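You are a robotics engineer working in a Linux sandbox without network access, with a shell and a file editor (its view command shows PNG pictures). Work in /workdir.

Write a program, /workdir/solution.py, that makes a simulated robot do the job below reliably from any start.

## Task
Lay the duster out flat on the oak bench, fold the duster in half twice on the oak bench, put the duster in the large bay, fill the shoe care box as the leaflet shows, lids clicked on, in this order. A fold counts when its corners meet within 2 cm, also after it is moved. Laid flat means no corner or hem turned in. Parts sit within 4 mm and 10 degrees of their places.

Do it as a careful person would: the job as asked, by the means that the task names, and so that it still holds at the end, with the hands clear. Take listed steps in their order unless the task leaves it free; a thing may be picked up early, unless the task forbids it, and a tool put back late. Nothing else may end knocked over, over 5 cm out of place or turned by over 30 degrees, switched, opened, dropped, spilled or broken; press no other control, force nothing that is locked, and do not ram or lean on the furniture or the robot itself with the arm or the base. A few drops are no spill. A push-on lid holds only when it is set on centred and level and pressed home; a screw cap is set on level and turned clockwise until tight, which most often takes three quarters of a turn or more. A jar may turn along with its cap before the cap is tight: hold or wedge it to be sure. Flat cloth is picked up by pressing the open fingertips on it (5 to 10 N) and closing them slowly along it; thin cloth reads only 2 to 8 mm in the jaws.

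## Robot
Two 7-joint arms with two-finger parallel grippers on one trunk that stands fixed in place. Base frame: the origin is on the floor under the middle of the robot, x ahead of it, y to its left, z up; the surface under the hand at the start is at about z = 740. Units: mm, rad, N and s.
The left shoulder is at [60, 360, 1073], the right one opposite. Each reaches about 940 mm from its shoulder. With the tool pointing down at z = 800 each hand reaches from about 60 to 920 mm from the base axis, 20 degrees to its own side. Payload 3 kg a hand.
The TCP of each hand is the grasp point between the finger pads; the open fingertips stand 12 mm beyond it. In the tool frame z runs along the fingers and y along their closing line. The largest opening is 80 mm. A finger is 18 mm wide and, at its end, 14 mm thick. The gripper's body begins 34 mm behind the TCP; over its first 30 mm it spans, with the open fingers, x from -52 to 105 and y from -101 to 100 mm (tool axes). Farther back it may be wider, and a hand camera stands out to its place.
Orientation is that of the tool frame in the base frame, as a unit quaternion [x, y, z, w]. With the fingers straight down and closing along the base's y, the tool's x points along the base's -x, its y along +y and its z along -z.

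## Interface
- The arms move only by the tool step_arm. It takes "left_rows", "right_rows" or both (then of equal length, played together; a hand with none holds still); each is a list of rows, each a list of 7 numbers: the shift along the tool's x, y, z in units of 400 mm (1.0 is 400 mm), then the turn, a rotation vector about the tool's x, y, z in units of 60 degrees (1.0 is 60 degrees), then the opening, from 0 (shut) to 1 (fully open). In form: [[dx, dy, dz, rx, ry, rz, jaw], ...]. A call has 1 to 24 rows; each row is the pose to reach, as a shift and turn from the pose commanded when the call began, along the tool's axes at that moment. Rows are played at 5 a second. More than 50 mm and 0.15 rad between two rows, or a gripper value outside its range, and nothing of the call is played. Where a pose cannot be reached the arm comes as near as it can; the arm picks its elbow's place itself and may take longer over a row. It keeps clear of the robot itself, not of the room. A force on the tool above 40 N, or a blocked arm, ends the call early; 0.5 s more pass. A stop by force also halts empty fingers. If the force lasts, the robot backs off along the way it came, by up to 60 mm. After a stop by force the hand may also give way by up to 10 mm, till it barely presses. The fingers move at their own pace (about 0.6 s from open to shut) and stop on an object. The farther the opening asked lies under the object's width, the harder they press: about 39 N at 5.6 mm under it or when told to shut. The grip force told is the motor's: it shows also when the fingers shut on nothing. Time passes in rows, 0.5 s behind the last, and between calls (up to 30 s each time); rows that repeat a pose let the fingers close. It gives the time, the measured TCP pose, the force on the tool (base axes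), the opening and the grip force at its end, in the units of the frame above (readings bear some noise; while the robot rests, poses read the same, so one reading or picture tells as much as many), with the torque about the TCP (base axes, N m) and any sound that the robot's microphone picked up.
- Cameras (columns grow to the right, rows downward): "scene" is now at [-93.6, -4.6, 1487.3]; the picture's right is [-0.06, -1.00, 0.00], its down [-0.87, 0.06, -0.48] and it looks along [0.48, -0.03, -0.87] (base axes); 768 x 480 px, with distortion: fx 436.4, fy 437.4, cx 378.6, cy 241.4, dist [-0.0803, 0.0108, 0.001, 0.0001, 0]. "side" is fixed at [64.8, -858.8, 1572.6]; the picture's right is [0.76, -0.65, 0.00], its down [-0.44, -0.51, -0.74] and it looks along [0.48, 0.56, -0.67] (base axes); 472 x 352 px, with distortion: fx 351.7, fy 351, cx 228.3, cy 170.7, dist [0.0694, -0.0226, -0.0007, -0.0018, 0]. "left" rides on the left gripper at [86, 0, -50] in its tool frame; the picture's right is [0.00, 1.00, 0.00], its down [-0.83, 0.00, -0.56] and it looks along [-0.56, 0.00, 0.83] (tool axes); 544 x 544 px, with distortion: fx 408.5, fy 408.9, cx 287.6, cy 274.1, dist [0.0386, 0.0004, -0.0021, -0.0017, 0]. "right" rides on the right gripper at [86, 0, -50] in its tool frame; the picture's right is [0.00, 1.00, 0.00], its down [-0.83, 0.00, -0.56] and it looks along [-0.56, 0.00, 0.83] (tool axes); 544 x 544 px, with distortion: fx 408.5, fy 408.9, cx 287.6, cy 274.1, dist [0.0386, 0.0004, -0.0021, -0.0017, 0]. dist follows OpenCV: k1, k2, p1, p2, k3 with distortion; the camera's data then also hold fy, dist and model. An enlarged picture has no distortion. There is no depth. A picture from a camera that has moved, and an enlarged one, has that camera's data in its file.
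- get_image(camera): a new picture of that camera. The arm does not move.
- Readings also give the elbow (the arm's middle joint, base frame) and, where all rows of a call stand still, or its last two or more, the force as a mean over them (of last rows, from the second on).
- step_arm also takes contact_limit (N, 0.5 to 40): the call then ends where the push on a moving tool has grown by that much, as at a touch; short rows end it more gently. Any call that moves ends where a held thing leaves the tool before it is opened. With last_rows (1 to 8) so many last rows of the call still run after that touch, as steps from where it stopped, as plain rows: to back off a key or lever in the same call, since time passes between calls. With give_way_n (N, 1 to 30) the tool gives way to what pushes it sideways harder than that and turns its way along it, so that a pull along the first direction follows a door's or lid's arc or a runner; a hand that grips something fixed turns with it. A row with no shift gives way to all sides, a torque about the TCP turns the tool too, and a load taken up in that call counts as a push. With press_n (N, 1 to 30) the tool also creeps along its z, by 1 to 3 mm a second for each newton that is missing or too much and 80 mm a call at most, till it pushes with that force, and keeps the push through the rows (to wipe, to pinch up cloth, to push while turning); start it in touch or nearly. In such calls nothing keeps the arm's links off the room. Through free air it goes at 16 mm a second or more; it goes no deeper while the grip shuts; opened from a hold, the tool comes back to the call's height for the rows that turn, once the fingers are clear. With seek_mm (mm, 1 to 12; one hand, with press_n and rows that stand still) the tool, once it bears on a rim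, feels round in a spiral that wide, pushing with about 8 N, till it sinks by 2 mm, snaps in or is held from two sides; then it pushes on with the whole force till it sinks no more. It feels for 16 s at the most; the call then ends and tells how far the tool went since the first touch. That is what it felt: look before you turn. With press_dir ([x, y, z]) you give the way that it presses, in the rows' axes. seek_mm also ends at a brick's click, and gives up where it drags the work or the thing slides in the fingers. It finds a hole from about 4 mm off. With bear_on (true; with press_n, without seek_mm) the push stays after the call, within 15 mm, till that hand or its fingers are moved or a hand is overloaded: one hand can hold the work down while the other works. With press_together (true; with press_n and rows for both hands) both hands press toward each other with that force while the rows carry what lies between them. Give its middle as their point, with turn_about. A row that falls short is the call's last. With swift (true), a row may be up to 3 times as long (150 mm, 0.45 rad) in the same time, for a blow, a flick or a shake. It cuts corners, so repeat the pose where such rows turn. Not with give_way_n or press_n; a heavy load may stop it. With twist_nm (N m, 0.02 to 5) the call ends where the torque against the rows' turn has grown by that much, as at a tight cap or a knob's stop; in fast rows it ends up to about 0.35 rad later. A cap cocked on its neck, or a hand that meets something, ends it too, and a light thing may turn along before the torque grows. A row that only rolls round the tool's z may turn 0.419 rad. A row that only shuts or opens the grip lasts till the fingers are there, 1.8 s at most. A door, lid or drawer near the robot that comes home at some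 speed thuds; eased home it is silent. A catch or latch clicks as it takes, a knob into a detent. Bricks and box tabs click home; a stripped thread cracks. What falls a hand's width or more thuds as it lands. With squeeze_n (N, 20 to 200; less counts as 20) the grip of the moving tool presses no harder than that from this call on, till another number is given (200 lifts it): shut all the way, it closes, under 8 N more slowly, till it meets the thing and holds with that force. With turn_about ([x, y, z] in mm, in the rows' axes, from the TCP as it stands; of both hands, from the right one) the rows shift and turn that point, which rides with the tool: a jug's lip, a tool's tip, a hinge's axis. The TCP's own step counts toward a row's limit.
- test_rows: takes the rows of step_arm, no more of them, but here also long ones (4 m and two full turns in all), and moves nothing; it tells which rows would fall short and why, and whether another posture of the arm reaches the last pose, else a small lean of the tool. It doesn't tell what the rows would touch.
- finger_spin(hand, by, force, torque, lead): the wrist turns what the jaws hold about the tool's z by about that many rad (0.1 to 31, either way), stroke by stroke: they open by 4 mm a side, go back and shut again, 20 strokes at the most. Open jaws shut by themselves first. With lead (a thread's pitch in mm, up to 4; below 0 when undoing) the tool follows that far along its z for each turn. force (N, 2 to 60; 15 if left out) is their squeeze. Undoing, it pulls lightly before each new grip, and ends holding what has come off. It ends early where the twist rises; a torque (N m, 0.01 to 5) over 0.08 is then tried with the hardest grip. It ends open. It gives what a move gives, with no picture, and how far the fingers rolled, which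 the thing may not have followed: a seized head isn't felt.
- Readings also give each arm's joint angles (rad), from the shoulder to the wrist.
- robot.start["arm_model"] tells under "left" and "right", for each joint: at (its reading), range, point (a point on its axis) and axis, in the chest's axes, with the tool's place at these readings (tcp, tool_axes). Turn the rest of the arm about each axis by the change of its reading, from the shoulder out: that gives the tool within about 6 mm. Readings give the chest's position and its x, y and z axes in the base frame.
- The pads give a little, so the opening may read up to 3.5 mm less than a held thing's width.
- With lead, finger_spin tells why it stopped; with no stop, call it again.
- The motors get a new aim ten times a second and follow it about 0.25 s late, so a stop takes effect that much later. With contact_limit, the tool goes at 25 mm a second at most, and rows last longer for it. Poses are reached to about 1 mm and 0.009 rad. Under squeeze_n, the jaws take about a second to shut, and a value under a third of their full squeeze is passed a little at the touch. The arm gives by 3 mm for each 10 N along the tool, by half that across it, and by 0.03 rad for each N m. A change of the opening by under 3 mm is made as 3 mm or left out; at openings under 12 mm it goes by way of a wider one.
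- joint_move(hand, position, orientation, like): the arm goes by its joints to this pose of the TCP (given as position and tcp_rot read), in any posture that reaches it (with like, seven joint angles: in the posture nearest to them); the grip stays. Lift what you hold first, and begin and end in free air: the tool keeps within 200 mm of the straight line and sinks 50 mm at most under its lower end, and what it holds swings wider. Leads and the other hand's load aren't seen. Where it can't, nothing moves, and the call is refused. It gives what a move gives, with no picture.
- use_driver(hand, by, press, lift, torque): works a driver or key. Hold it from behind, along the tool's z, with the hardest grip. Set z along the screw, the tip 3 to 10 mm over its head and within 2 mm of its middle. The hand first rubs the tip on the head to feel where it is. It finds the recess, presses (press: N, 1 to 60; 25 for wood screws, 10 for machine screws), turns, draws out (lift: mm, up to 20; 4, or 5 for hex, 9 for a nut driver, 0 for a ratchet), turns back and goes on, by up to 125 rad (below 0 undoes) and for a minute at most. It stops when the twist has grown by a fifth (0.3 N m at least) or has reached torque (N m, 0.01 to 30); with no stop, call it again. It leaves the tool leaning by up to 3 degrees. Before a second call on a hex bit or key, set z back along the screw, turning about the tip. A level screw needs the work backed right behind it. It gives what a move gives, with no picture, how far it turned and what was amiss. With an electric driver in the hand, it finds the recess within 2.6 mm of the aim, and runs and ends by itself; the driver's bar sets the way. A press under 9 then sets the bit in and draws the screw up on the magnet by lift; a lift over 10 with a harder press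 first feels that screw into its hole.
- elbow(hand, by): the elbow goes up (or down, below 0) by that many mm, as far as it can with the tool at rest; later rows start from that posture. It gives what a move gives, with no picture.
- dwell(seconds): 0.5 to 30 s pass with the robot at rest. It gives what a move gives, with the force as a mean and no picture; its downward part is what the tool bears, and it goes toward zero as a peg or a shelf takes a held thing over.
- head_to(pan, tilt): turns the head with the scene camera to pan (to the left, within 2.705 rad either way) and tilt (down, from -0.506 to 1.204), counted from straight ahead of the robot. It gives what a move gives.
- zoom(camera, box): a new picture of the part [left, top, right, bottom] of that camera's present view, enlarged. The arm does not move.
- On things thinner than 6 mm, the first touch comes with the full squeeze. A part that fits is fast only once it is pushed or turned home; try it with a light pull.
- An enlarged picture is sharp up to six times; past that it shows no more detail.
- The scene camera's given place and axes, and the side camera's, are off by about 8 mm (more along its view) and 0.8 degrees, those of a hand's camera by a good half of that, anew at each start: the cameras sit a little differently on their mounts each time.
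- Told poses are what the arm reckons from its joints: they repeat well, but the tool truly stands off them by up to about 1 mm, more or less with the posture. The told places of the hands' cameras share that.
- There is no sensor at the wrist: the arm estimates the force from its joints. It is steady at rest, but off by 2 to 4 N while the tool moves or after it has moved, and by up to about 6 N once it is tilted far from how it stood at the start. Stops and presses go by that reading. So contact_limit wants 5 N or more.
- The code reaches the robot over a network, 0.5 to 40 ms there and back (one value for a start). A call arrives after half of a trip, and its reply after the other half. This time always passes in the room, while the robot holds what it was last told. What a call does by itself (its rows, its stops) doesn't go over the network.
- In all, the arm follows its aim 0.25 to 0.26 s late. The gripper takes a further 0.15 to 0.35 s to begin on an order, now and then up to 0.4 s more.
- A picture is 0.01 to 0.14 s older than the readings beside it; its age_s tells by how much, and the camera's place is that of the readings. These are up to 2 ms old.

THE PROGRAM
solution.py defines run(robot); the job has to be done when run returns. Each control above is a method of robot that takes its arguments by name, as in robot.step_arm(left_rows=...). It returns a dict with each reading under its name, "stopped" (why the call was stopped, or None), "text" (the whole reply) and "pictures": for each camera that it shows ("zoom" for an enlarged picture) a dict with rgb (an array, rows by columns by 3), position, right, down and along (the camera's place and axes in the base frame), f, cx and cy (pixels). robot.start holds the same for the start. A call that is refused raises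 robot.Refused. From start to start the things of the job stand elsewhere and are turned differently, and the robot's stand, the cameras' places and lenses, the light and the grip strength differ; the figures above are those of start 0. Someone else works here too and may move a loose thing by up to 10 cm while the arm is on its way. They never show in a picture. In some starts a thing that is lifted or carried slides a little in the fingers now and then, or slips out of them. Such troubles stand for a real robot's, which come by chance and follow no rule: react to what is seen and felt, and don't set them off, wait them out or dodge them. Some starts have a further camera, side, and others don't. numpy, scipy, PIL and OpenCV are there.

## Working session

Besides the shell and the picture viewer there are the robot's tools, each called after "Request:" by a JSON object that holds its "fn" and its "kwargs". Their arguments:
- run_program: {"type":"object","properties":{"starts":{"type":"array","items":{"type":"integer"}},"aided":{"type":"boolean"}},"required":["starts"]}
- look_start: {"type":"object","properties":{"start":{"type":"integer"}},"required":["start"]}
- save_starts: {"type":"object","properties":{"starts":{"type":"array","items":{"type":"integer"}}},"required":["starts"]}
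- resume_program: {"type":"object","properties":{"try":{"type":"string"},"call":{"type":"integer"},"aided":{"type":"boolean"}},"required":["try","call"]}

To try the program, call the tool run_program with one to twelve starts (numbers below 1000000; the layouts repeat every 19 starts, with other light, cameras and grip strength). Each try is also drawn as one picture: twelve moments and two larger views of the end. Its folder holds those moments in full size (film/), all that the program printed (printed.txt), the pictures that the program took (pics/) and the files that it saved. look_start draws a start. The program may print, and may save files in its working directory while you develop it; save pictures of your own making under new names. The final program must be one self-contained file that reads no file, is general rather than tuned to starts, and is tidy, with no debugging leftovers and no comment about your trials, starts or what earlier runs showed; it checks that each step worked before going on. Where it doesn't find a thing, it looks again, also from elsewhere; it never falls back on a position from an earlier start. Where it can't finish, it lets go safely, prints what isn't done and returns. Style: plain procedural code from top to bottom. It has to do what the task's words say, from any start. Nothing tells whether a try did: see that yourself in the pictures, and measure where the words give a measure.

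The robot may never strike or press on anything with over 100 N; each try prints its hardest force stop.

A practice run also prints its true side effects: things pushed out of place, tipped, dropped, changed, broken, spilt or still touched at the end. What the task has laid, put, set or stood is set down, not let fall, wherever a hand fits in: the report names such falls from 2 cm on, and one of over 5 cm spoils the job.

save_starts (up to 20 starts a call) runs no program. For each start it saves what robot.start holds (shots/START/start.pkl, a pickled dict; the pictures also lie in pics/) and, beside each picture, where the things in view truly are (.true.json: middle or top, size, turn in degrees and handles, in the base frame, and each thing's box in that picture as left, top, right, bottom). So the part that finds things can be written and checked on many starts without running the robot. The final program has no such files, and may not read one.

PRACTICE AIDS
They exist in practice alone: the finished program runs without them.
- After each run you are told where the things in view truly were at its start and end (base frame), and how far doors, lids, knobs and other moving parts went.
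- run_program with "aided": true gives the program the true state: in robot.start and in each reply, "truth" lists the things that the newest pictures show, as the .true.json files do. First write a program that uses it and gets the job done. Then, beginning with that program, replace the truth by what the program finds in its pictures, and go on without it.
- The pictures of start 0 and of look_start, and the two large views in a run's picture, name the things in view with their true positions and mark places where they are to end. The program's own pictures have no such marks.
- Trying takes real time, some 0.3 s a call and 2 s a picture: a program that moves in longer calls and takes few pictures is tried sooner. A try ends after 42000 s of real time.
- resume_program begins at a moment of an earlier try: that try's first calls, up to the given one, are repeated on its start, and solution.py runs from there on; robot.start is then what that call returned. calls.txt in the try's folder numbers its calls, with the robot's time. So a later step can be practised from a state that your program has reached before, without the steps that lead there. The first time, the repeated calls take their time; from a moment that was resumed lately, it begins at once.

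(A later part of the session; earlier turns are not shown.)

```bash
cd /workdir && cat dev/z0.py && cat dev/z1.py && cat dev/hook.py && cat dev/y1.py
```

```text
def _resume(robot):
    _begin(robot); now.jaw = {h: 0 if opening(h) < 12 else opening(h) for h in HANDS}
    now.edge = position('left')[0] + 28
    g = SimpleNamespace(half=apart(position('left'), position('right')) / 2, lane=(position('left')[1] + position('right')[1]) / 2, pitch=10)
    return g
def held(g, x, z, lean=0):
    return {hand: (p, rolled(drawn_back(p, facing(-90 * SIDE[hand], g.pitch)), 0, lean), None)
            for hand in HANDS for p in [np.array([now.edge + x, g.lane + g.half * SIDE[hand], BENCH + z])]}
def land(g, lean=0):
    way = ((-28, 95, 0), (0, 78, 0.2), (60, 65, 0.6), (140, 45, 1), (170, 21 + lean / 8, 1))
    carry(together(*(held(g, x, z, lean * s) for x, z, s in way)), 18)
    note_spread('right', 'landed')
def regrip(g):
    stay(HANDS, 2, 15)
    go({hand: [(position(hand) + [0, g.half + 4, 0], None, None)] for hand in HANDS}, step=14)
    stay(['right'], 2, 0, squeeze_n=60)
    note('regrip', opening('right'))
    go({'left': [(position('left') + [0, 60, 80], None, 80)]})
    go({'left': [(position('left') + [100, 200, 150], None, 80)]})
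    note_spread('right', 'regripped')
def drag(g, way, tag, step=18):
    go({'right': [(np.array([now.edge + x, g.lane + g.half + 4, BENCH + z]), rolled(facing(90, g.pitch), 0, lean), None) for x, z, lean in way]}, step)
    note_spread('right', tag)
def _known(run):
    t = open('/workdir/runs/%s/log.txt' % run).read()
    for cam, m in zip(('left', 'right', 'scene'), re.findall(r'mount (\[.*?\]) (\[.*?\])', t)):
        now.mount[cam] = np.r_[json.loads(m[0]), np.radians(np.array(json.loads(m[1])) / 10)]
    now.box = np.array(json.loads(re.search(r'found (\[.*?\])', t).group(1)))
    now.view = picture('scene'); now.tray = find_tray(); now.leaflet = find_leaflet()
def spread_at(tag, yaw):
    note_keep('r', picture('right')); _dev.yaw = yaw; note('@' + tag, _cloth())
    note_keep('s', close_up(position('right'), 170))
def _resume2(robot):
    _begin(robot); now.jaw = {h: 80 for h in HANDS}
def jaws(seq, press=8, tag=None):
    play({hand: [(position(hand), now.turn[hand], jaw) for jaw in seq] for hand in HANDS}, press_n=press, squeeze_n=60)
    note('jaws', seq, [opening(h) for h in HANDS], [position(h)[2] for h in HANDS]); note_keep('r', picture('right'))
def clamp_and_hang(z=28):
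    go({hand: [(at(position(hand), BENCH + z), None, max(13, opening(hand)))] for hand in HANDS})
    note_keep('r', picture('right'))
    stay(HANDS, 3, 0, squeeze_n=60); note('clamped', [opening(h) for h in HANDS]); note_keep('r', picture('right'))
    go({hand: [(at(position(hand), BENCH + 180), None, None)] for hand in HANDS}, 25)
    note_hand('right', 'hang')
def one(hand, seq, press=8):
    play({hand: [(position(hand), now.turn[hand], jaw) for jaw in seq]}, press_n=press, squeeze_n=60)
    note('jaws', hand, seq, opening(hand), position(hand)[2]); note_keep('r', picture('right'))
def clamp(hand, z=28):
    move(hand, at(position(hand), BENCH + z), None, max(13, opening(hand))); stay([hand], 3, 0, squeeze_n=60); note('clamped', hand, opening(hand))
def hang():
    note_keep('r', picture('right'))
    go({hand: [(at(position(hand), BENCH + z), None, None) for z in (70, 180)] for hand in HANDS}, 25)
    note_hand('right', 'hang')
def to_edge(edge):
    now.edge = edge
    g = SimpleNamespace(half=apart(position('left'), position('right')) / 2, lane=(position('left')[1] + position('right')[1]) / 2, pitch=10)
    x = position('left')[0] - edge
    carry(together(held(g, x, 90), held(g, x, 175), held(g, -28, 175)), 25); note_hand('right', 'hang')
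    return g
def main(robot):
    _resume2(robot); v = int(open('/workdir/tmp/v.txt').read()); open('/workdir/tmp/v.txt', 'w').write(str(v + 1)); note('V', v)
    stay(HANDS, 6, press_n=8)
    jaws((80, (48, 56)[v]))
    one('left', (now.jaw['left'], 13)); clamp('left'); move('left', at(position('left'), BENCH + (60, 52)[v]), step=12); note_keep('r', picture('right'))
    one('right', (now.jaw['right'],) * 2 + (13,)); clamp('right', (28, 30)[v]); note_keep('r', picture('right'))
    g = to_edge(300); land(g); regrip(g); let_fall(['right'], 30); note_spread('right', 'free')


import os, re, sys, time, json, pickle, traceback
_log = open('log.txt', 'w')
_t0 = time.time()
NAME = {'tin': 'polish tin', 'lid': 'polish lid', 'brush': 'shining brush', 'dauber': 'polish dauber', 'fallen dauber': 'polish dauber'}
def _fmt(x):
    if isinstance(x, np.ndarray): x = x.tolist()
    if isinstance(x, (float, np.floating)): return ('%.2f' if abs(x) < 1 else '%.1f') % x
    if isinstance(x, (list, tuple)): return '[' + ','.join(_fmt(v) for v in x) + ']'
    return str(x)
def note(*a):
    _log.write('%d|%.0f ' % (_dev.calls, _dev.time) + ' '.join(_fmt(x) for x in a) + '\n'); _log.flush()
_dev = SimpleNamespace(calls=0, time=0, truth=[], pics=0)
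def startno():
    m = re.search(r'start(\d+)', os.getcwd())
    return int(m.group(1)) if m else int(os.environ.get('MOCK', 0))
def true_things(name): return [x for x in _dev.truth if x['name'] == NAME.get(name, name)]
def truth(kind, near):
    t = true_things(kind)
    if not t: return ''
    t = min(t, key=lambda x: apart(x['centre'], near))
    return 'true-est ' + _fmt([t['centre'][0] - near[0], t['centre'][1] - near[1], t['foot_top_z'][1] - near[2]]) + ' tilt %s' % t['tilt']
def truth_box(pose, found):
    t = true_things('shoe care box')
    if not t: return ''
    p = placed(from_box(pose[:3]), [*t[0]['centre'][:2], BENCH, wrap(t[0]['yaw'] + 90, now.box[3], 180)])[0]
    return 'true-est ' + _fmt((p - found[:3])[:2])
class _Wrap:
    def __init__(s, robot): s._r = robot; s.start = robot.start; s.Refused = robot.Refused
    def __getattr__(s, name):
        def call(**kw):
            r = getattr(s._r, name)(**kw); _dev.calls += 1; _dev.time = r.get('time', _dev.time)
            if r.get('pictures'):
                _dev.pics += 1
                t = r.get('truth'); _dev.truth = (t['things'] if isinstance(t, dict) else t) or []
            elif name != 'test_rows':
                extra = [l for l in r['text'].split('\n') if l and not l.startswith(('left_', 'right_', 'time', 'chest', 'head', 'left joints', 'right joints', 'stops so far')) and 'as much as was asked' not in l]
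                if extra: note('  TEXT', ' / '.join(e[:230] for e in extra))
            return r
        return call
def note_save():
    pickle.dump({k: v for k, v in vars(now).items() if k not in ('robot', 'reading')}, open('state_%03d.pkl' % _dev.calls, 'wb'))
def _load(robot, f):
    vars(now).update(pickle.load(open('/workdir/runs/' + f, 'rb'))); now.robot, now.reading = robot, robot.start
def _begin(robot):
    now.robot, now.reading, now.leaflet, now.stowed, now.sideways = robot, robot.start, None, [], []
    now.turn = {hand: rotation(hand) for hand in HANDS}; now.jaw = {hand: 80 for hand in HANDS}
    now.mount = {camera: np.zeros(6) for camera in ('left', 'right', 'scene')}
def note_keep(name, pic):
    d = {k: v for k, v in pic.items() if isinstance(k, str)}; d['truth'] = _dev.truth
    pickle.dump(d, open('my_%03d%s.pkl' % (_dev.calls, name), 'wb'))
def note_corner(tag, p):
    d = true_things('duster')
    if not d: return note('corner', tag, p)
    c = np.array(d[0]['own_corners']); near = [i for i in range(4) if apart(c[i], p) < 40]
    note('corner', tag, p, 'true-est', ['c%d' % i + _fmt((c[i] - p).round().astype(int)) for i in near])
def _layers(d):
    c = np.array(d[0]['own_corners'], float)
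    return c[[1, 2, 3, 0]]   # top, bottom, second, third
def _cloth():
    d = true_things('duster')
    if not d: return ''
    c = np.array(d[0]['own_corners']); pairs = [(i, j) for i in range(4) for j in range(i)]
    far = max(np.linalg.norm(c[i] - c[j]) for i, j in pairs); flat = max(apart(c[i], c[j]) for i, j in pairs); l = _layers(d)
    m = [1, -_dev.side, 1]
    if far < 80: return 'SPREAD %.0f/%.0f' % (far, flat) + _fmt((placed(l[:3] - l[3], [0, 0, 0, -_dev.yaw]) * m).round().astype(int)) + ' z%d' % l[3][2]
    if d[0]['lies_open'] < 0.6 and apart(c[0], c[1]) < 70: return 'FOLD1 L' + _fmt(placed(c[1] - c[0], [0, 0, 0, -_dev.yaw])[0].round().astype(int)) + ' R' + _fmt(placed(c[2] - c[3], [0, 0, 0, -_dev.yaw])[0].round().astype(int)) + _fmt(c[[0, 3], 2].astype(int))
    return 'OPEN %s ' % d[0]['lies_open'] + _fmt(c.astype(int))
_dev.yaw = 0; _dev.side = 1
def note_sheet(s):
    if s is not None: _dev.yaw = s.yaw
    note(_cloth(), s and (s.sides.round().astype(int), round(s.stray), round(s.yaw)))
def note_cloth(tag):
    note_keep('d', close_up(now.duster, 240)); note(tag, _cloth())
def note_hand(hand, tag):
    note_keep(hand[0], picture(hand)); d = true_things('duster')
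    if d:
        c = np.array(d[0]['own_corners']); p = at(position(hand), BENCH)
        c = _layers(d); note(tag, ['TB23'[i] + _fmt(((c[i] - p) * [-1, 1, 1]).round().astype(int)) for i in (0, 3, 2, 1) if apart(c[i], p) < 185])
def note_spread(hand, tag):
    note_keep(hand[0], picture(hand)); _dev.yaw = 180; note('@' + tag, _cloth())
def note_fold(tag, hand, p):
    note_keep(hand[0], picture(hand)); d = true_things('duster')
    if d:
        c = np.array(d[0]['own_corners']); i, j = (1, 0) if hand == 'left' else (2, 3)
        note('F', tag, hand, 'top', (c[i] - at(p, BENCH)).round().astype(int), 'bottom', (c[j] - at(p, BENCH)).round().astype(int))
def note_drop(hand, name, way):
    if (hand, *name) in _dev.drop:
        _dev.drop.remove((hand, *name)); p = at(position(hand), way[0][0][2]); share = 0.45 + 0.1 * (variant() % 5)
        a, b = p + (way[0][0] - p) * share, p + (way[0][0] - p) * (share + 0.2)
        go({hand: [(p, None, None), (a, None, None), (b, None, 40)]}, step=25); note('DROP', hand, name); way[:] = [(b, now.turn[hand], None)]
def note_aim(name, offset):
    if not _dev.truth: return
    note_keep('a', picture('right')); t, b = true_things(name[0]), true_things('shoe care box')
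    if not t or not b: return
    t = min(t, key=lambda x: np.linalg.norm(np.array(x['centre']) - position('right')))
    g = placed(from_box(home(name)[:3]), [*b[0]['centre'][:2], BENCH, wrap(b[0]['yaw'] + 90, now.box[3], 180)])[0]
    top = position('right') + rotation('right').apply(offset)
    note('AIM', name[0], placed([t['centre'][0] - g[0], t['centre'][1] - g[1], t['foot_top_z'][1] - top[2]], [0, 0, 0, -heading_of('right')])[0], 'tilt', t['tilt'], 'side', np.median(now.sideways or [0]))
_dev.drop = []
def variant(): return STARTS.index(startno()) if startno() in globals().get('STARTS', []) else 0
_run = globals().get('run')
def print(*a): note('PRINT', *a)
def run(robot):
    try: (globals().get('main') or _run)(_Wrap(robot))
    except Exception:
        note(traceback.format_exc())
    note('END real', time.time() - _t0)
STARTS = [532, 533, 534, 535, 536, 537, 538, 539, 541, 543, 544, 547]
```

```bash
cd /workdir && cat src/a_core.py && cat src/e_parts.py src/f_run.py
```

```text
"""Folds the duster, lays it in the shoe care box and fills the box as its leaflet shows.

Lengths are in mm in the robot's base frame, angles in degrees. A thing's pose is (x, y, z, yaw).
A hand's heading is the way it faces: its camera is behind, and its fingers close across that way.
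"""
from types import SimpleNamespace

import cv2
import numpy as np
from scipy import ndimage
from scipy.optimize import least_squares
from scipy.spatial.transform import Rotation as Rot

BENCH = 740.0
HANDS = ('left', 'right')
SIDE = {'left': 1, 'right': -1}
SHOULDER = {'left': np.array([60.0, 360.0, 1073.0]), 'right': np.array([60.0, -360.0, 1073.0])}
DOWN = Rot.from_quat([0, 1, 0, 0])
UP = np.array([0.0, 0.0, 1.0])
COLOURS = ('black', 'brown', 'cream')

now = SimpleNamespace()  # the robot, its last readings and what has been found so far


class Stuck(Exception):
    """A step that could not be done."""


# ---------------------------------------------------------------- geometry

def unit(degrees):
    return np.array([np.cos(np.radians(degrees)), np.sin(np.radians(degrees)), 0.0])


def bearing(v):
    return float(np.degrees(np.arctan2(v[1], v[0])))


def wrap(degrees, centre=0.0, span=360.0):
    return (degrees - centre + span / 2) % span - span / 2 + centre


def at(p, z):
    return np.array([p[0], p[1], z], float)


def apart(p, q):
    """Distance as seen from above."""
    return float(np.hypot(p[0] - q[0], p[1] - q[1]))


def facing(heading, pitch=0.0):
    """Tool pointing down; a positive pitch swings the fingers forward."""
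    return Rot.from_euler('ZY', [heading, -pitch], degrees=True) * DOWN


def placed(points, poses, shift=1):
    """Points of a thing's own frame in the base frame, for one pose or many."""
    poses = np.asarray(poses, float)[..., None, :]
    c, s = np.cos(np.radians(poses[..., 3])), np.sin(np.radians(poses[..., 3]))
    x, y, z = np.atleast_2d(np.asarray(points, float)).T
    return np.stack([c * x - s * y, s * x + c * y, z + 0 * c], -1) + shift * poses[..., :3]


def grid(pose, reach, steps):
    axes = [c + np.arange(-round(r / s), round(r / s) + 1) * s for c, r, s in zip(pose, reach, steps)]
    return np.stack(np.meshgrid(*axes, indexing='ij'), -1)


# ---------------------------------------------------------------- moving

def position(hand):
    return np.array(now.reading[hand + '_position'], float)


def rotation(hand):
    return Rot.from_quat(now.reading[hand + '_tcp_rot'])


def opening(hand):
    return now.reading[hand + '_opening']


def force(hand):
    return np.array(now.reading[hand + '_contact_force'], float)


def split(hand, turn):
    """A tool's rotation as its lean and its heading, the heading counted within the wrist's range."""
    turn = turn * DOWN.inv()
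    x, y, z, w = turn.as_quat()
    heading = np.radians(wrap(np.degrees(2 * np.arctan2(z, w)), -50 * SIDE[hand]))
    return np.r_[(turn * Rot.from_rotvec(-heading * UP)).as_rotvec()[:2], heading]


def heading_of(hand):
    return float(np.degrees(split(hand, now.turn[hand])[2]))


def joined(v):
    return Rot.from_rotvec([v[0], v[1], 0]) * Rot.from_rotvec(v[2] * UP) * DOWN


def play(paths, **options):
    """Plays each hand's list of (position, rotation, opening); tells whether all of it was played."""
    for i in range(0, len(next(iter(paths.values()))), 24):
        rows = {}
        for hand, path in paths.items():
            back = now.turn[hand].inv()
            rows[hand + '_rows'] = [
                [*(back.apply(p - position(hand)) / 400).tolist(),
                 *((back * turn).as_rotvec() / np.radians(60)).tolist(), float(np.clip(jaw / 80, 0, 1))]
                for p, turn, jaw in path[i:i + 24]]
        now.reading = now.robot.step_arm(**rows, **options)
        whole = not now.reading['stopped'] and 'out of reach' not in now.reading['text']
        for hand, path in paths.items():
            p, turn, now.jaw[hand] = path[i:i + 24][-1]
            astray = (rotation(hand).inv() * turn).magnitude() > (0.06 if 'press_n' in options else 0.02)
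            now.turn[hand] = turn if whole and not astray else rotation(hand)
            if (astray or np.linalg.norm(position(hand) - p) > 6) and not options: note('  miss', hand, position(hand) - p, (rotation(hand).inv() * turn).magnitude())
        if not whole:
            return False
    return True


def go(ways, step=45.0, **options):
    """Takes hands together through waypoints (position, rotation, opening); None keeps what was before."""
    paths = {hand: [] for hand in ways}
    last = {hand: (position(hand), now.turn[hand], now.jaw[hand]) for hand in ways}
    for stage in zip(*ways.values()):
        goal = {hand: tuple(old if new is None else new for old, new in zip(last[hand], point))
                for hand, point in zip(ways, stage)}
        begin, end = ({hand: np.r_[pose[hand][0], split(hand, pose[hand][1])] for hand in ways} for pose in (last, goal))
        rows = 1 + int(max(max(np.linalg.norm(d[:3]) / step, np.linalg.norm(d[3:]) / 0.14)
                           for d in (end[hand] - begin[hand] for hand in ways)))
        for hand in ways:
            paths[hand] += [(v[:3], joined(v[3:]), goal[hand][2]) for v in np.linspace(begin[hand], end[hand], rows + 1)[1:]]
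        last = goal
    return play(paths, **options)


def together(*stages):
    """Stages, each with a waypoint for every hand, as the hands' ways."""
    return {hand: [stage[hand] for stage in stages] for hand in stages[0]}


def move(hand, p=None, turn=None, jaw=None, **options):
    return go({hand: [(p, turn, jaw)]}, **options)


def stay(hands, rows, jaw=None, **options):
    """Keeps hands where they are for some rows."""
    return play({hand: [(position(hand), now.turn[hand], now.jaw[hand] if jaw is None else jaw)] * rows
                 for hand in hands}, **options)


def rise(hands, by, jaw=None):
    return go({hand: [(position(hand) + by * UP, None, jaw)] for hand in hands})


def untwist(hand, p=None, turn=None):
    """Takes an arm to a pose, or leaves its hand where it is, in the posture with the elbow on top."""
    p, turn = position(hand) if p is None else p, now.turn[hand] if turn is None else turn
    like = [0, 0, 0, 2.2, 0, 1, float(split(hand, turn)[2])]
    try:
        now.reading = now.robot.joint_move(hand=hand, position=np.asarray(p, float).tolist(),
                                           orientation=turn.as_quat().tolist(), like=like)
    except now.robot.Refused as refusal:
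        note('refused', refusal)
        return False
    now.turn[hand] = turn if (rotation(hand).inv() * turn).magnitude() < 0.02 else rotation(hand)
    note('untwisted', hand, now.reading[hand + '_joint angles'])
    return True


def arrives(hand, p, turn, jaw):
    """Moves a hand and tells whether it has got to the pose, or nearly."""
    return move(hand, p, turn, jaw) or np.linalg.norm(position(hand) - p) < 15 and (rotation(hand).inv() * turn).magnitude() < 0.05


def travel(ways, step=45.0):
    """A move through free air that has to arrive; an arm that falls short goes on alone."""
    if go(ways, step):
        return
    if now.reading['stopped'] and 'left the tool' not in now.reading['text']:
        raise Stuck('a hand ran into something')
    for hand, way in ways.items():
        p, turn, jaw = (next((point[i] for point in way[::-1] if point[i] is not None), None) for i in range(3))
        p, turn = position(hand) if p is None else p, now.turn[hand] if turn is None else turn
        if not arrives(hand, p, turn, jaw) and not (untwist(hand) and arrives(hand, p, turn, jaw)):
            raise Stuck('the %s hand does not get where it should' % hand)


def leaned(hand, p, turn):
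    """The rotation, tipped as far as the arm needs it to reach a place far from its shoulder."""
    way = at(np.subtract(p, SHOULDER[hand]), 0)
    out = np.arcsin(np.clip((np.linalg.norm(way) - 784) / 200, 0, 0.5))
    return Rot.from_rotvec(np.cross(way, UP) / np.linalg.norm(way) * out) * turn


def park(*hands):
    """Lifts hands and draws them aside, out of the head camera's view of the bench."""
    travel({hand: [(at(position(hand), max(position(hand)[2], BENCH + 150)), None, None),
                   ([520, 380 * SIDE[hand], BENCH + 340], facing(0), None)] for hand in hands})
    for hand in hands:
        if abs(now.reading[hand + '_joint angles'][2]) > 0.3:
            untwist(hand)


# ---------------------------------------------------------------- handling the parts

def obstacles(but):
    """Points on the leaflet's face, on the rims of the tray and the box, and on the tops of all parts but one."""
    points = [now.tray, placed(BOX_RIM[:, :3], now.box)]
    points += [stroke((z / 2, -212, z), (z / 2, 212, z), 60)[:, :3] + now.leaflet for z in range(10, 200, 15)]
    for name, pose in [*now.parts.items(), *((name, home(name)) for name in now.stowed)]:
        if name != but:
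            rim = frame(-60, 60, -19, 19, 0, 20) if name[0] == 'brush' else ring(PARTS[name[0]].width / 2 + 0.5, 0)
            points.append(placed(rim[:, :3], pose))
    return np.vstack(points)


def clearance(p, turn, jaw, points):
    """How far the fingers and the gripper's body stay from points on the tops of things."""
    x, y, z = turn.inv().apply(points - p).T
    blocks = ((-9, 9, jaw / 2, jaw / 2 + 14, 12), (-11, 11, jaw / 2, jaw / 2 + 22, -10), (-52, 105, 0, 101, -34))
    return min(np.max([x0 - x, x - x1, y0 - abs(y), abs(y) - y1, z - z1], axis=0).min() for x0, x1, y0, y1, z1 in blocks)


def grip_point(kind, pose, shift):
    return pose[:3] + shift * unit(pose[3]) + (12 - PARTS[kind].depth) * UP


def free_grip(hand, name, pose, pitches=(0,)):
    """A heading, a pitch and a shift along the part with which a hand has room to hold a part at this pose."""
    kind, points = name[0], obstacles(name)
    least = float(np.degrees(np.arcsin(np.clip((apart(pose, SHOULDER[hand]) - 765) / 200, 0, 0.55))))
    best = bearing(pose[:3] - SHOULDER[hand]) if least > 0 else 25.0 * (hand == 'right')
    if PARTS[kind].period:
        shifts = (0, -10, 10, -20, 20) if kind == 'brush' else (0,)
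        best, options = 50, [(wrap(pose[3] + turn), 0, shift) for turn in (0, 180) for shift in shifts]
    else:
        options = [(best + turn, pitch, 0) for pitch in np.maximum(pitches, least)
                   for turn in range(-75, 76, 5) if abs(turn) <= 35 or pitch < 5]

    def merit(option):
        room = clearance(grip_point(kind, pose, option[2]), facing(*option[:2]), PARTS[kind].jaw, points)
        return min(room, 12) + 0.1 * min(room, 25) - 0.01 * abs(option[0] - best) - 0.1 * (option[1] + abs(option[2]))

    note('grip', hand, name, max(options, key=merit), merit(max(options, key=merit)))
    return max(options, key=merit)


def part_seen(pic, kind, pose, reach, least, rise=0):
    """A part's pose in a hand camera's picture, or None if it is not near the guess."""
    pose = np.r_[pose[:3], bearing(pose[:3] - pic['at']) if kind == 'dauber' else pose[3]]
    found, score = fit(pic, edges_of(kind, pic, pose), pose, (reach, reach, rise, min(6, PARTS[kind].period)))
    note('seen', kind, reach, rise, 'score', score, 'moved', found - pose, truth(kind, found))
    if score < least + 0.05 or np.abs(found - pose)[:3].max() > 6 or kind[0] == 'f': note_keep('q', dict(pic, guess=pose, kind=kind))
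    return found if score > least else None


def at_true_height(pic, kind, pose, eye):
    """A part that was seen from one place, put at the height at which it also fits a hand camera's picture."""
    guesses = [at_height(eye, pose, pose[2] + rise) for rise in range(-12, 25, 3)]
    merits = []
    for guess in guesses:
        guess[3] = bearing(guess[:3] - pic['at']) if kind == 'dauber' else guess[3]
        found, score = fit(pic, edges_of(kind, pic, guess), guess, (5, 5, 0, min(6, PARTS[kind].period)))
        merits.append(score - 0.02 * apart(found, guess) + 0.06 * (guess[2] == pose[2]))
    note('heights', pose[2], np.round(merits, 2))
    return guesses[int(np.argmax(merits))]


def place_seen(pic, pose):
    """Where a hand camera's picture shows a place in the box, or None if the box is not where it was."""
    edges = box_edges()
    edges = edges[in_view(pic, placed(edges[:, :3], now.box), 10)] - [*from_box(pose[:3])[:2], 0, 0, 0, 0]
    if len(edges) < 20:
        return None
    found, score = fit(pic, edges, [*pose[:2], BENCH, now.box[3]], (5, 5, 0, 2))
    note('place', len(edges), 'score', score, 'moved', found - [*pose[:2], BENCH, now.box[3]], truth_box(pose, found))
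    if score < 0.3: note_keep('b', dict(pic, box=now.box))
    return np.r_[found[:2], pose[2], pose[3] + found[3] - now.box[3]] if score > 0.22 else None


def holds(hand, kind):
    return now.jaw[hand] == 0 and abs(opening(hand) - PARTS[kind].width) < 3.5


def let_go(hand, jaw):
    stay([hand], 3, jaw)
    go({hand: [(position(hand) + 25 * UP, None, None), (position(hand) + 85 * UP, None, None)]}, step=30)


def relay():
    """The place on the bench where one hand stands a part for the other."""
    return at([min(600, now.leaflet[0] - 140), work_place()[1]], BENCH)


def pick(hand, name, heading, pitch, shift):
    """Grips a part and gives the middle of its top in the tool's frame; None if the part was not there."""
    kind, pose = name[0], now.parts[name]
    part = PARTS[kind]

    def turned(pose):
        return leaned(hand, pose[:3], facing(wrap(pose[3], heading, 180), pitch)) if part.period else facing(heading, pitch)

    p = grip_point(kind, pose, shift)
    travel({hand: [(at(position(hand), max(position(hand)[2], BENCH + 170)), None, None), (at(p, BENCH + 200), turned(pose), part.jaw)]})
    travel({hand: [(p + 85 * UP, None, None)]})
    pic = picture(hand)
    if name in now.seen_from:
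        pose = at_true_height(pic, kind, pose, now.seen_from.pop(name))
    pose = part_seen(pic, kind, pose, 10, 0.38)
    if pose is None:
        return None
    now.parts[name], p = pose, grip_point(kind, pose, shift)
    if move(hand, p + (part.depth + 6) * UP, turned(pose), step=25) and part_seen(picture(hand), kind, pose, 4, 0.22) is not None:
        move(hand, p, contact_limit=9)
        if position(hand)[2] < p[2] + part.depth / 3:
            stay([hand], 3, 0, squeeze_n=60)
        note('gripped', opening(hand), position(hand) - p)
        if holds(hand, kind):
            return rotation(hand).inv().apply(pose[:3] - position(hand))
    let_go(hand, part.jaw)
    return None


def bring(hand, name, offset, places, turn):
    """Carries a part low over the bench by way of these places; tells whether it is still held."""
    part, yaw = PARTS[name[0]], now.parts[name][3] - heading_of(hand)
    way = [(at(p, BENCH + part.carried) - turn.apply(offset), turn, None) for p in places]
    note_drop(hand, name, way)
    go({hand: [(at(position(hand), way[0][0][2]), None, None)] + way}, step=35)
    if holds(hand, name[0]) and np.linalg.norm(position(hand) - way[-1][0]) > 10:
        travel({hand: [way[-1]]})
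    top = position(hand) + rotation(hand).apply(offset)
    now.parts[name] = np.r_[at(top, BENCH + floor_at(top) + part.height), yaw + heading_of(hand)]
    if not holds(hand, name[0]): note('LOST', name, top, opening(hand))
    return holds(hand, name[0])


def put_down(hand, p, jaw):
    """Lowers a hand to p, or till its part bears on the bench, and takes it away empty."""
    move(hand, p + 14 * UP)
    move(hand, p - 1.5 * UP, step=2.5, contact_limit=6)
    note('set down', position(hand) - p, force(hand), opening(hand))
    let_go(hand, jaw)
    park(hand)


def set_down(hand, name, offset, turn):
    """Sets a held part on the bench where both hands reach it; tells whether that worked."""
    part = PARTS[name[0]]
    if not holds(hand, name[0]) or not bring(hand, name, offset, [relay()], turn):
        stay([hand], 1, part.jaw)
        return False
    put_down(hand, now.parts[name][:3] - rotation(hand).apply(offset), part.width + 16)
    return True


def nearer_hand(name):
    """The right hand if a part stands within its easy reach, or else the hand whose shoulder is nearer."""
    p = now.parts[name]
    return 'right' if p[1] < 0 or p[1] < relay()[1] + 120 and apart(p, SHOULDER['right']) < 765 else 'left'


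def stand_up(colour):
    """Lays a fallen dauber with its stem to the right, grips it aslant and stands it up; tells whether that worked."""
    name = ('fallen dauber', colour)
    hand = nearer_hand(name)
    offset = pick(hand, name, *free_grip(hand, name, now.parts[name]))
    if offset is None or not set_down(hand, name, offset, facing(heading_of(hand) + 90 - now.parts[name][3])):
        return False
    if pick('right', name, now.parts[name][3], -40, 0) is None:
        return False
    p = at(position('right'), BENCH + 76)
    travel({'right': [(p, None, None), (p + 30 * UP, facing(heading_of('right'), 45), None)]})
    if not holds('right', 'dauber'):
        stay(['right'], 1, 42)
        return False
    put_down('right', p, 42)
    del now.parts[name]
    now.parts['dauber', colour] = np.r_[at(p, BENCH + PARTS['dauber'].height), 0]
    return True


def lowered(p):
    """Lowers the right hand to p as far as it goes freely, and gives the height that is left."""
    move('right', at(p, position('right')[2]))
    move('right', p - 1.5 * UP, step=3, contact_limit=10)
    note('lowered', position('right') - p, force('right'))
    return position('right')[2] - p[2]


def pushed_home(kind, p):
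    """Takes the right hand with a part to p, feeling for the recess or pressing a lid on; tells whether it sits."""
    gap = lowered(p)
    if kind == 'lid':
        if 'snap' not in now.reading['text'] and gap < 8:
            stay(['right'], 6, press_n=30)
        if 'snap' not in now.reading['text'] and gap < 8:
            move('right', position('right') - 4 * UP, step=1)
        note('pressed', position('right') - p, force('right'))
        return 'snap' in now.reading['text']
    for shift in (2.5, -2.5, 5, -5) if kind == 'brush' else ():
        if gap > 3:
            rise(['right'], 5)
            gap = lowered(p + shift * unit(heading_of('right')))
    if gap > 3 and kind != 'brush':
        stay(['right'], 3, press_n=9, seek_mm=4, press_dir=rotation('right').inv().apply(-UP).tolist())
        note('sought', position('right') - p, force('right'))
        gap = position('right')[2] - p[2]
        gap = lowered(at(position('right'), p[2])) if gap > 1 else gap
    return gap < 3


def out_of_place(names):
    """Those of some parts that do not show in their places in the box."""
    park(*HANDS)
    find_box()
    for pic in views(now.box, 200):
        note_keep('e', pic)
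        names = [name for name in names if part_seen(pic, name[0], home(name), 3, 0.25) is None]
        if not names:
            break
    return names


def seat(name, offset, heading, pitch):
    """Puts the part that the right hand has gripped in its place in the box; tells whether it sits there."""
    kind, goal = name[0], home(name)
    before = goal[:3] - 60 * unit(now.box[3])

    # The hand stops a little beyond the place, so that its camera sees both the part and the place.
    if not bring('right', name, offset, [before, goal[:3] + 35 * (pitch < 15) * unit(heading)], facing(heading, pitch)):
        return False
    pic = picture('right')
    goal = place_seen(pic, goal)

    # A round part is centred between the fingers, so where it shows there tells how far the camera errs sideways.
    if kind in ('tin', 'lid'):
        held = part_seen(pic, kind, np.r_[position('right') + rotation('right').apply(offset), 0], 4, 0.4, 3)
        now.sideways += [] if held is None else [rotation('right').inv().apply(held[:3] - position('right'))[1]]
    if goal is not None:
        turn = facing(goal[3] if kind == 'brush' else heading, pitch)
        p = goal[:3] - turn.apply([offset[0], np.median(now.sideways or [0]), offset[2]])
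        move('right', at(p, position('right')[2]), turn)
        note_aim(name, offset)
        if pushed_home(kind, p):
            let_go('right', PARTS[kind].width + (5 if kind in ('tin', 'lid') else 10))
            now.parts[name] = goal
            return part_seen(picture('right'), kind, goal, 4, 0.28) is not None or not out_of_place([name])
    if holds('right', kind):
        bring('right', name, offset, [before], now.turn['right'])
    return False


def pass_on(hand, name):
    """Takes a part from where it stands to the relay, or with the right hand into the box; tells whether that worked."""
    heading, pitch = now.box[3] + (90 if name[0] == 'brush' else 36), 0
    if hand == 'right' and name[0] == 'dauber':
        heading, pitch, _ = free_grip(hand, name, home(name), (0, 10, 20, 30))
    grip = free_grip(hand, name, now.parts[name], [pitch])
    offset = pick(hand, name, *grip)
    if offset is None:
        return False

    # A part that lay on something uneven, or far off, may sit askew in the fingers.
    pose = now.parts[name]
    level = abs(pose[2] - BENCH - floor_at(pose) - PARTS[name[0]].height) < 2 and apart(pose, SHOULDER[hand]) < 784
    if hand == 'left' or grip[1] != pitch or not level:
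        return set_down(hand, name, offset, now.turn[hand])
    if not seat(name, offset, heading, pitch):
        set_down(hand, name, offset, now.turn[hand])
        return False
    del now.parts[name]
    now.stowed.append(name)
    park(hand)
    return True


def stand_clear():
    """Lowers what a hand still holds till it bears on something, lets go and takes the hands away."""
    for hand in HANDS:
        if now.jaw[hand] == 0 and opening(hand) > 0.6:
            move(hand, at(position(hand), BENCH + 25), step=5, contact_limit=8)
        stay([hand], 3, min(80, opening(hand) + 16))
    for hand in HANDS:
        move(hand, at(position(hand), max(position(hand)[2], BENCH + 200)))
        move(hand, [520, 380 * SIDE[hand], BENCH + 340], facing(0))


def fill(name):
    """Gets a part into the box: the left hand brings it over from the tray, the right one takes it on."""
    for _ in range(12):
        try:
            if name in now.parts and nearer_hand(name) == 'right':
                find_box()
            worked = pass_on(nearer_hand(name), name) if name in now.parts else stand_up(name[1])
        except Stuck as trouble:
            note('trouble', trouble)
            stand_clear()
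            worked = False
        if name in now.stowed:
            return
        if not worked:
            look_around()
    raise Stuck('the %s %s does not go into its place' % name[::-1])


# ---------------------------------------------------------------- the job

def get_bearings():
    for pan, tilt in ((0.0, 0.9), (0.08, 0.85), (-0.08, 0.95)):
        now.mount = {camera: np.zeros(6) for camera in (*HANDS, 'scene')}
        try:
            return survey(pan, tilt)
        except Stuck as trouble:
            note('survey', trouble)
            last = trouble
    raise last


def run(robot):
    now.robot, now.reading, now.leaflet, now.stowed, now.sideways = robot, robot.start, None, [], []
    now.turn, now.jaw = {hand: rotation(hand) for hand in HANDS}, {hand: opening(hand) for hand in HANDS}
    names = [(kind, colour) for kind in ('tin', 'lid') for colour in COLOURS]
    names += [('brush', 'brown'), ('dauber', 'cream'), ('dauber', 'black')]
    left_to_do = ['laying the duster flat', 'folding it', 'putting it in the bay'] + ['the %s %s' % name[::-1] for name in names]
    try:
        get_bearings()
        note('edge', now.edge, now.leaflet, work_place(), 'VARIANT', variant()); note_save()
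        flat = spread_duster()
        left_to_do.pop(0); note_save()
        packet = fold_twice(flat)
        left_to_do.pop(0); note_save()
        stow_duster(packet)
        left_to_do.pop(0); note_save()
        for name in names:
            note('=====', name)
            fill(name)
            left_to_do.pop(0); note_save()
        left_to_do += ['the %s %s' % name[::-1] for name in out_of_place(names[3:])]
        left_to_do += [] if duster_in_bay() else ['putting the duster in the bay']
    except (Stuck, robot.Refused) as trouble:
        print('Stopped:', trouble)
    stand_clear()
    print('Not done: ' + ', '.join(left_to_do) if left_to_do else 'All done.')
```

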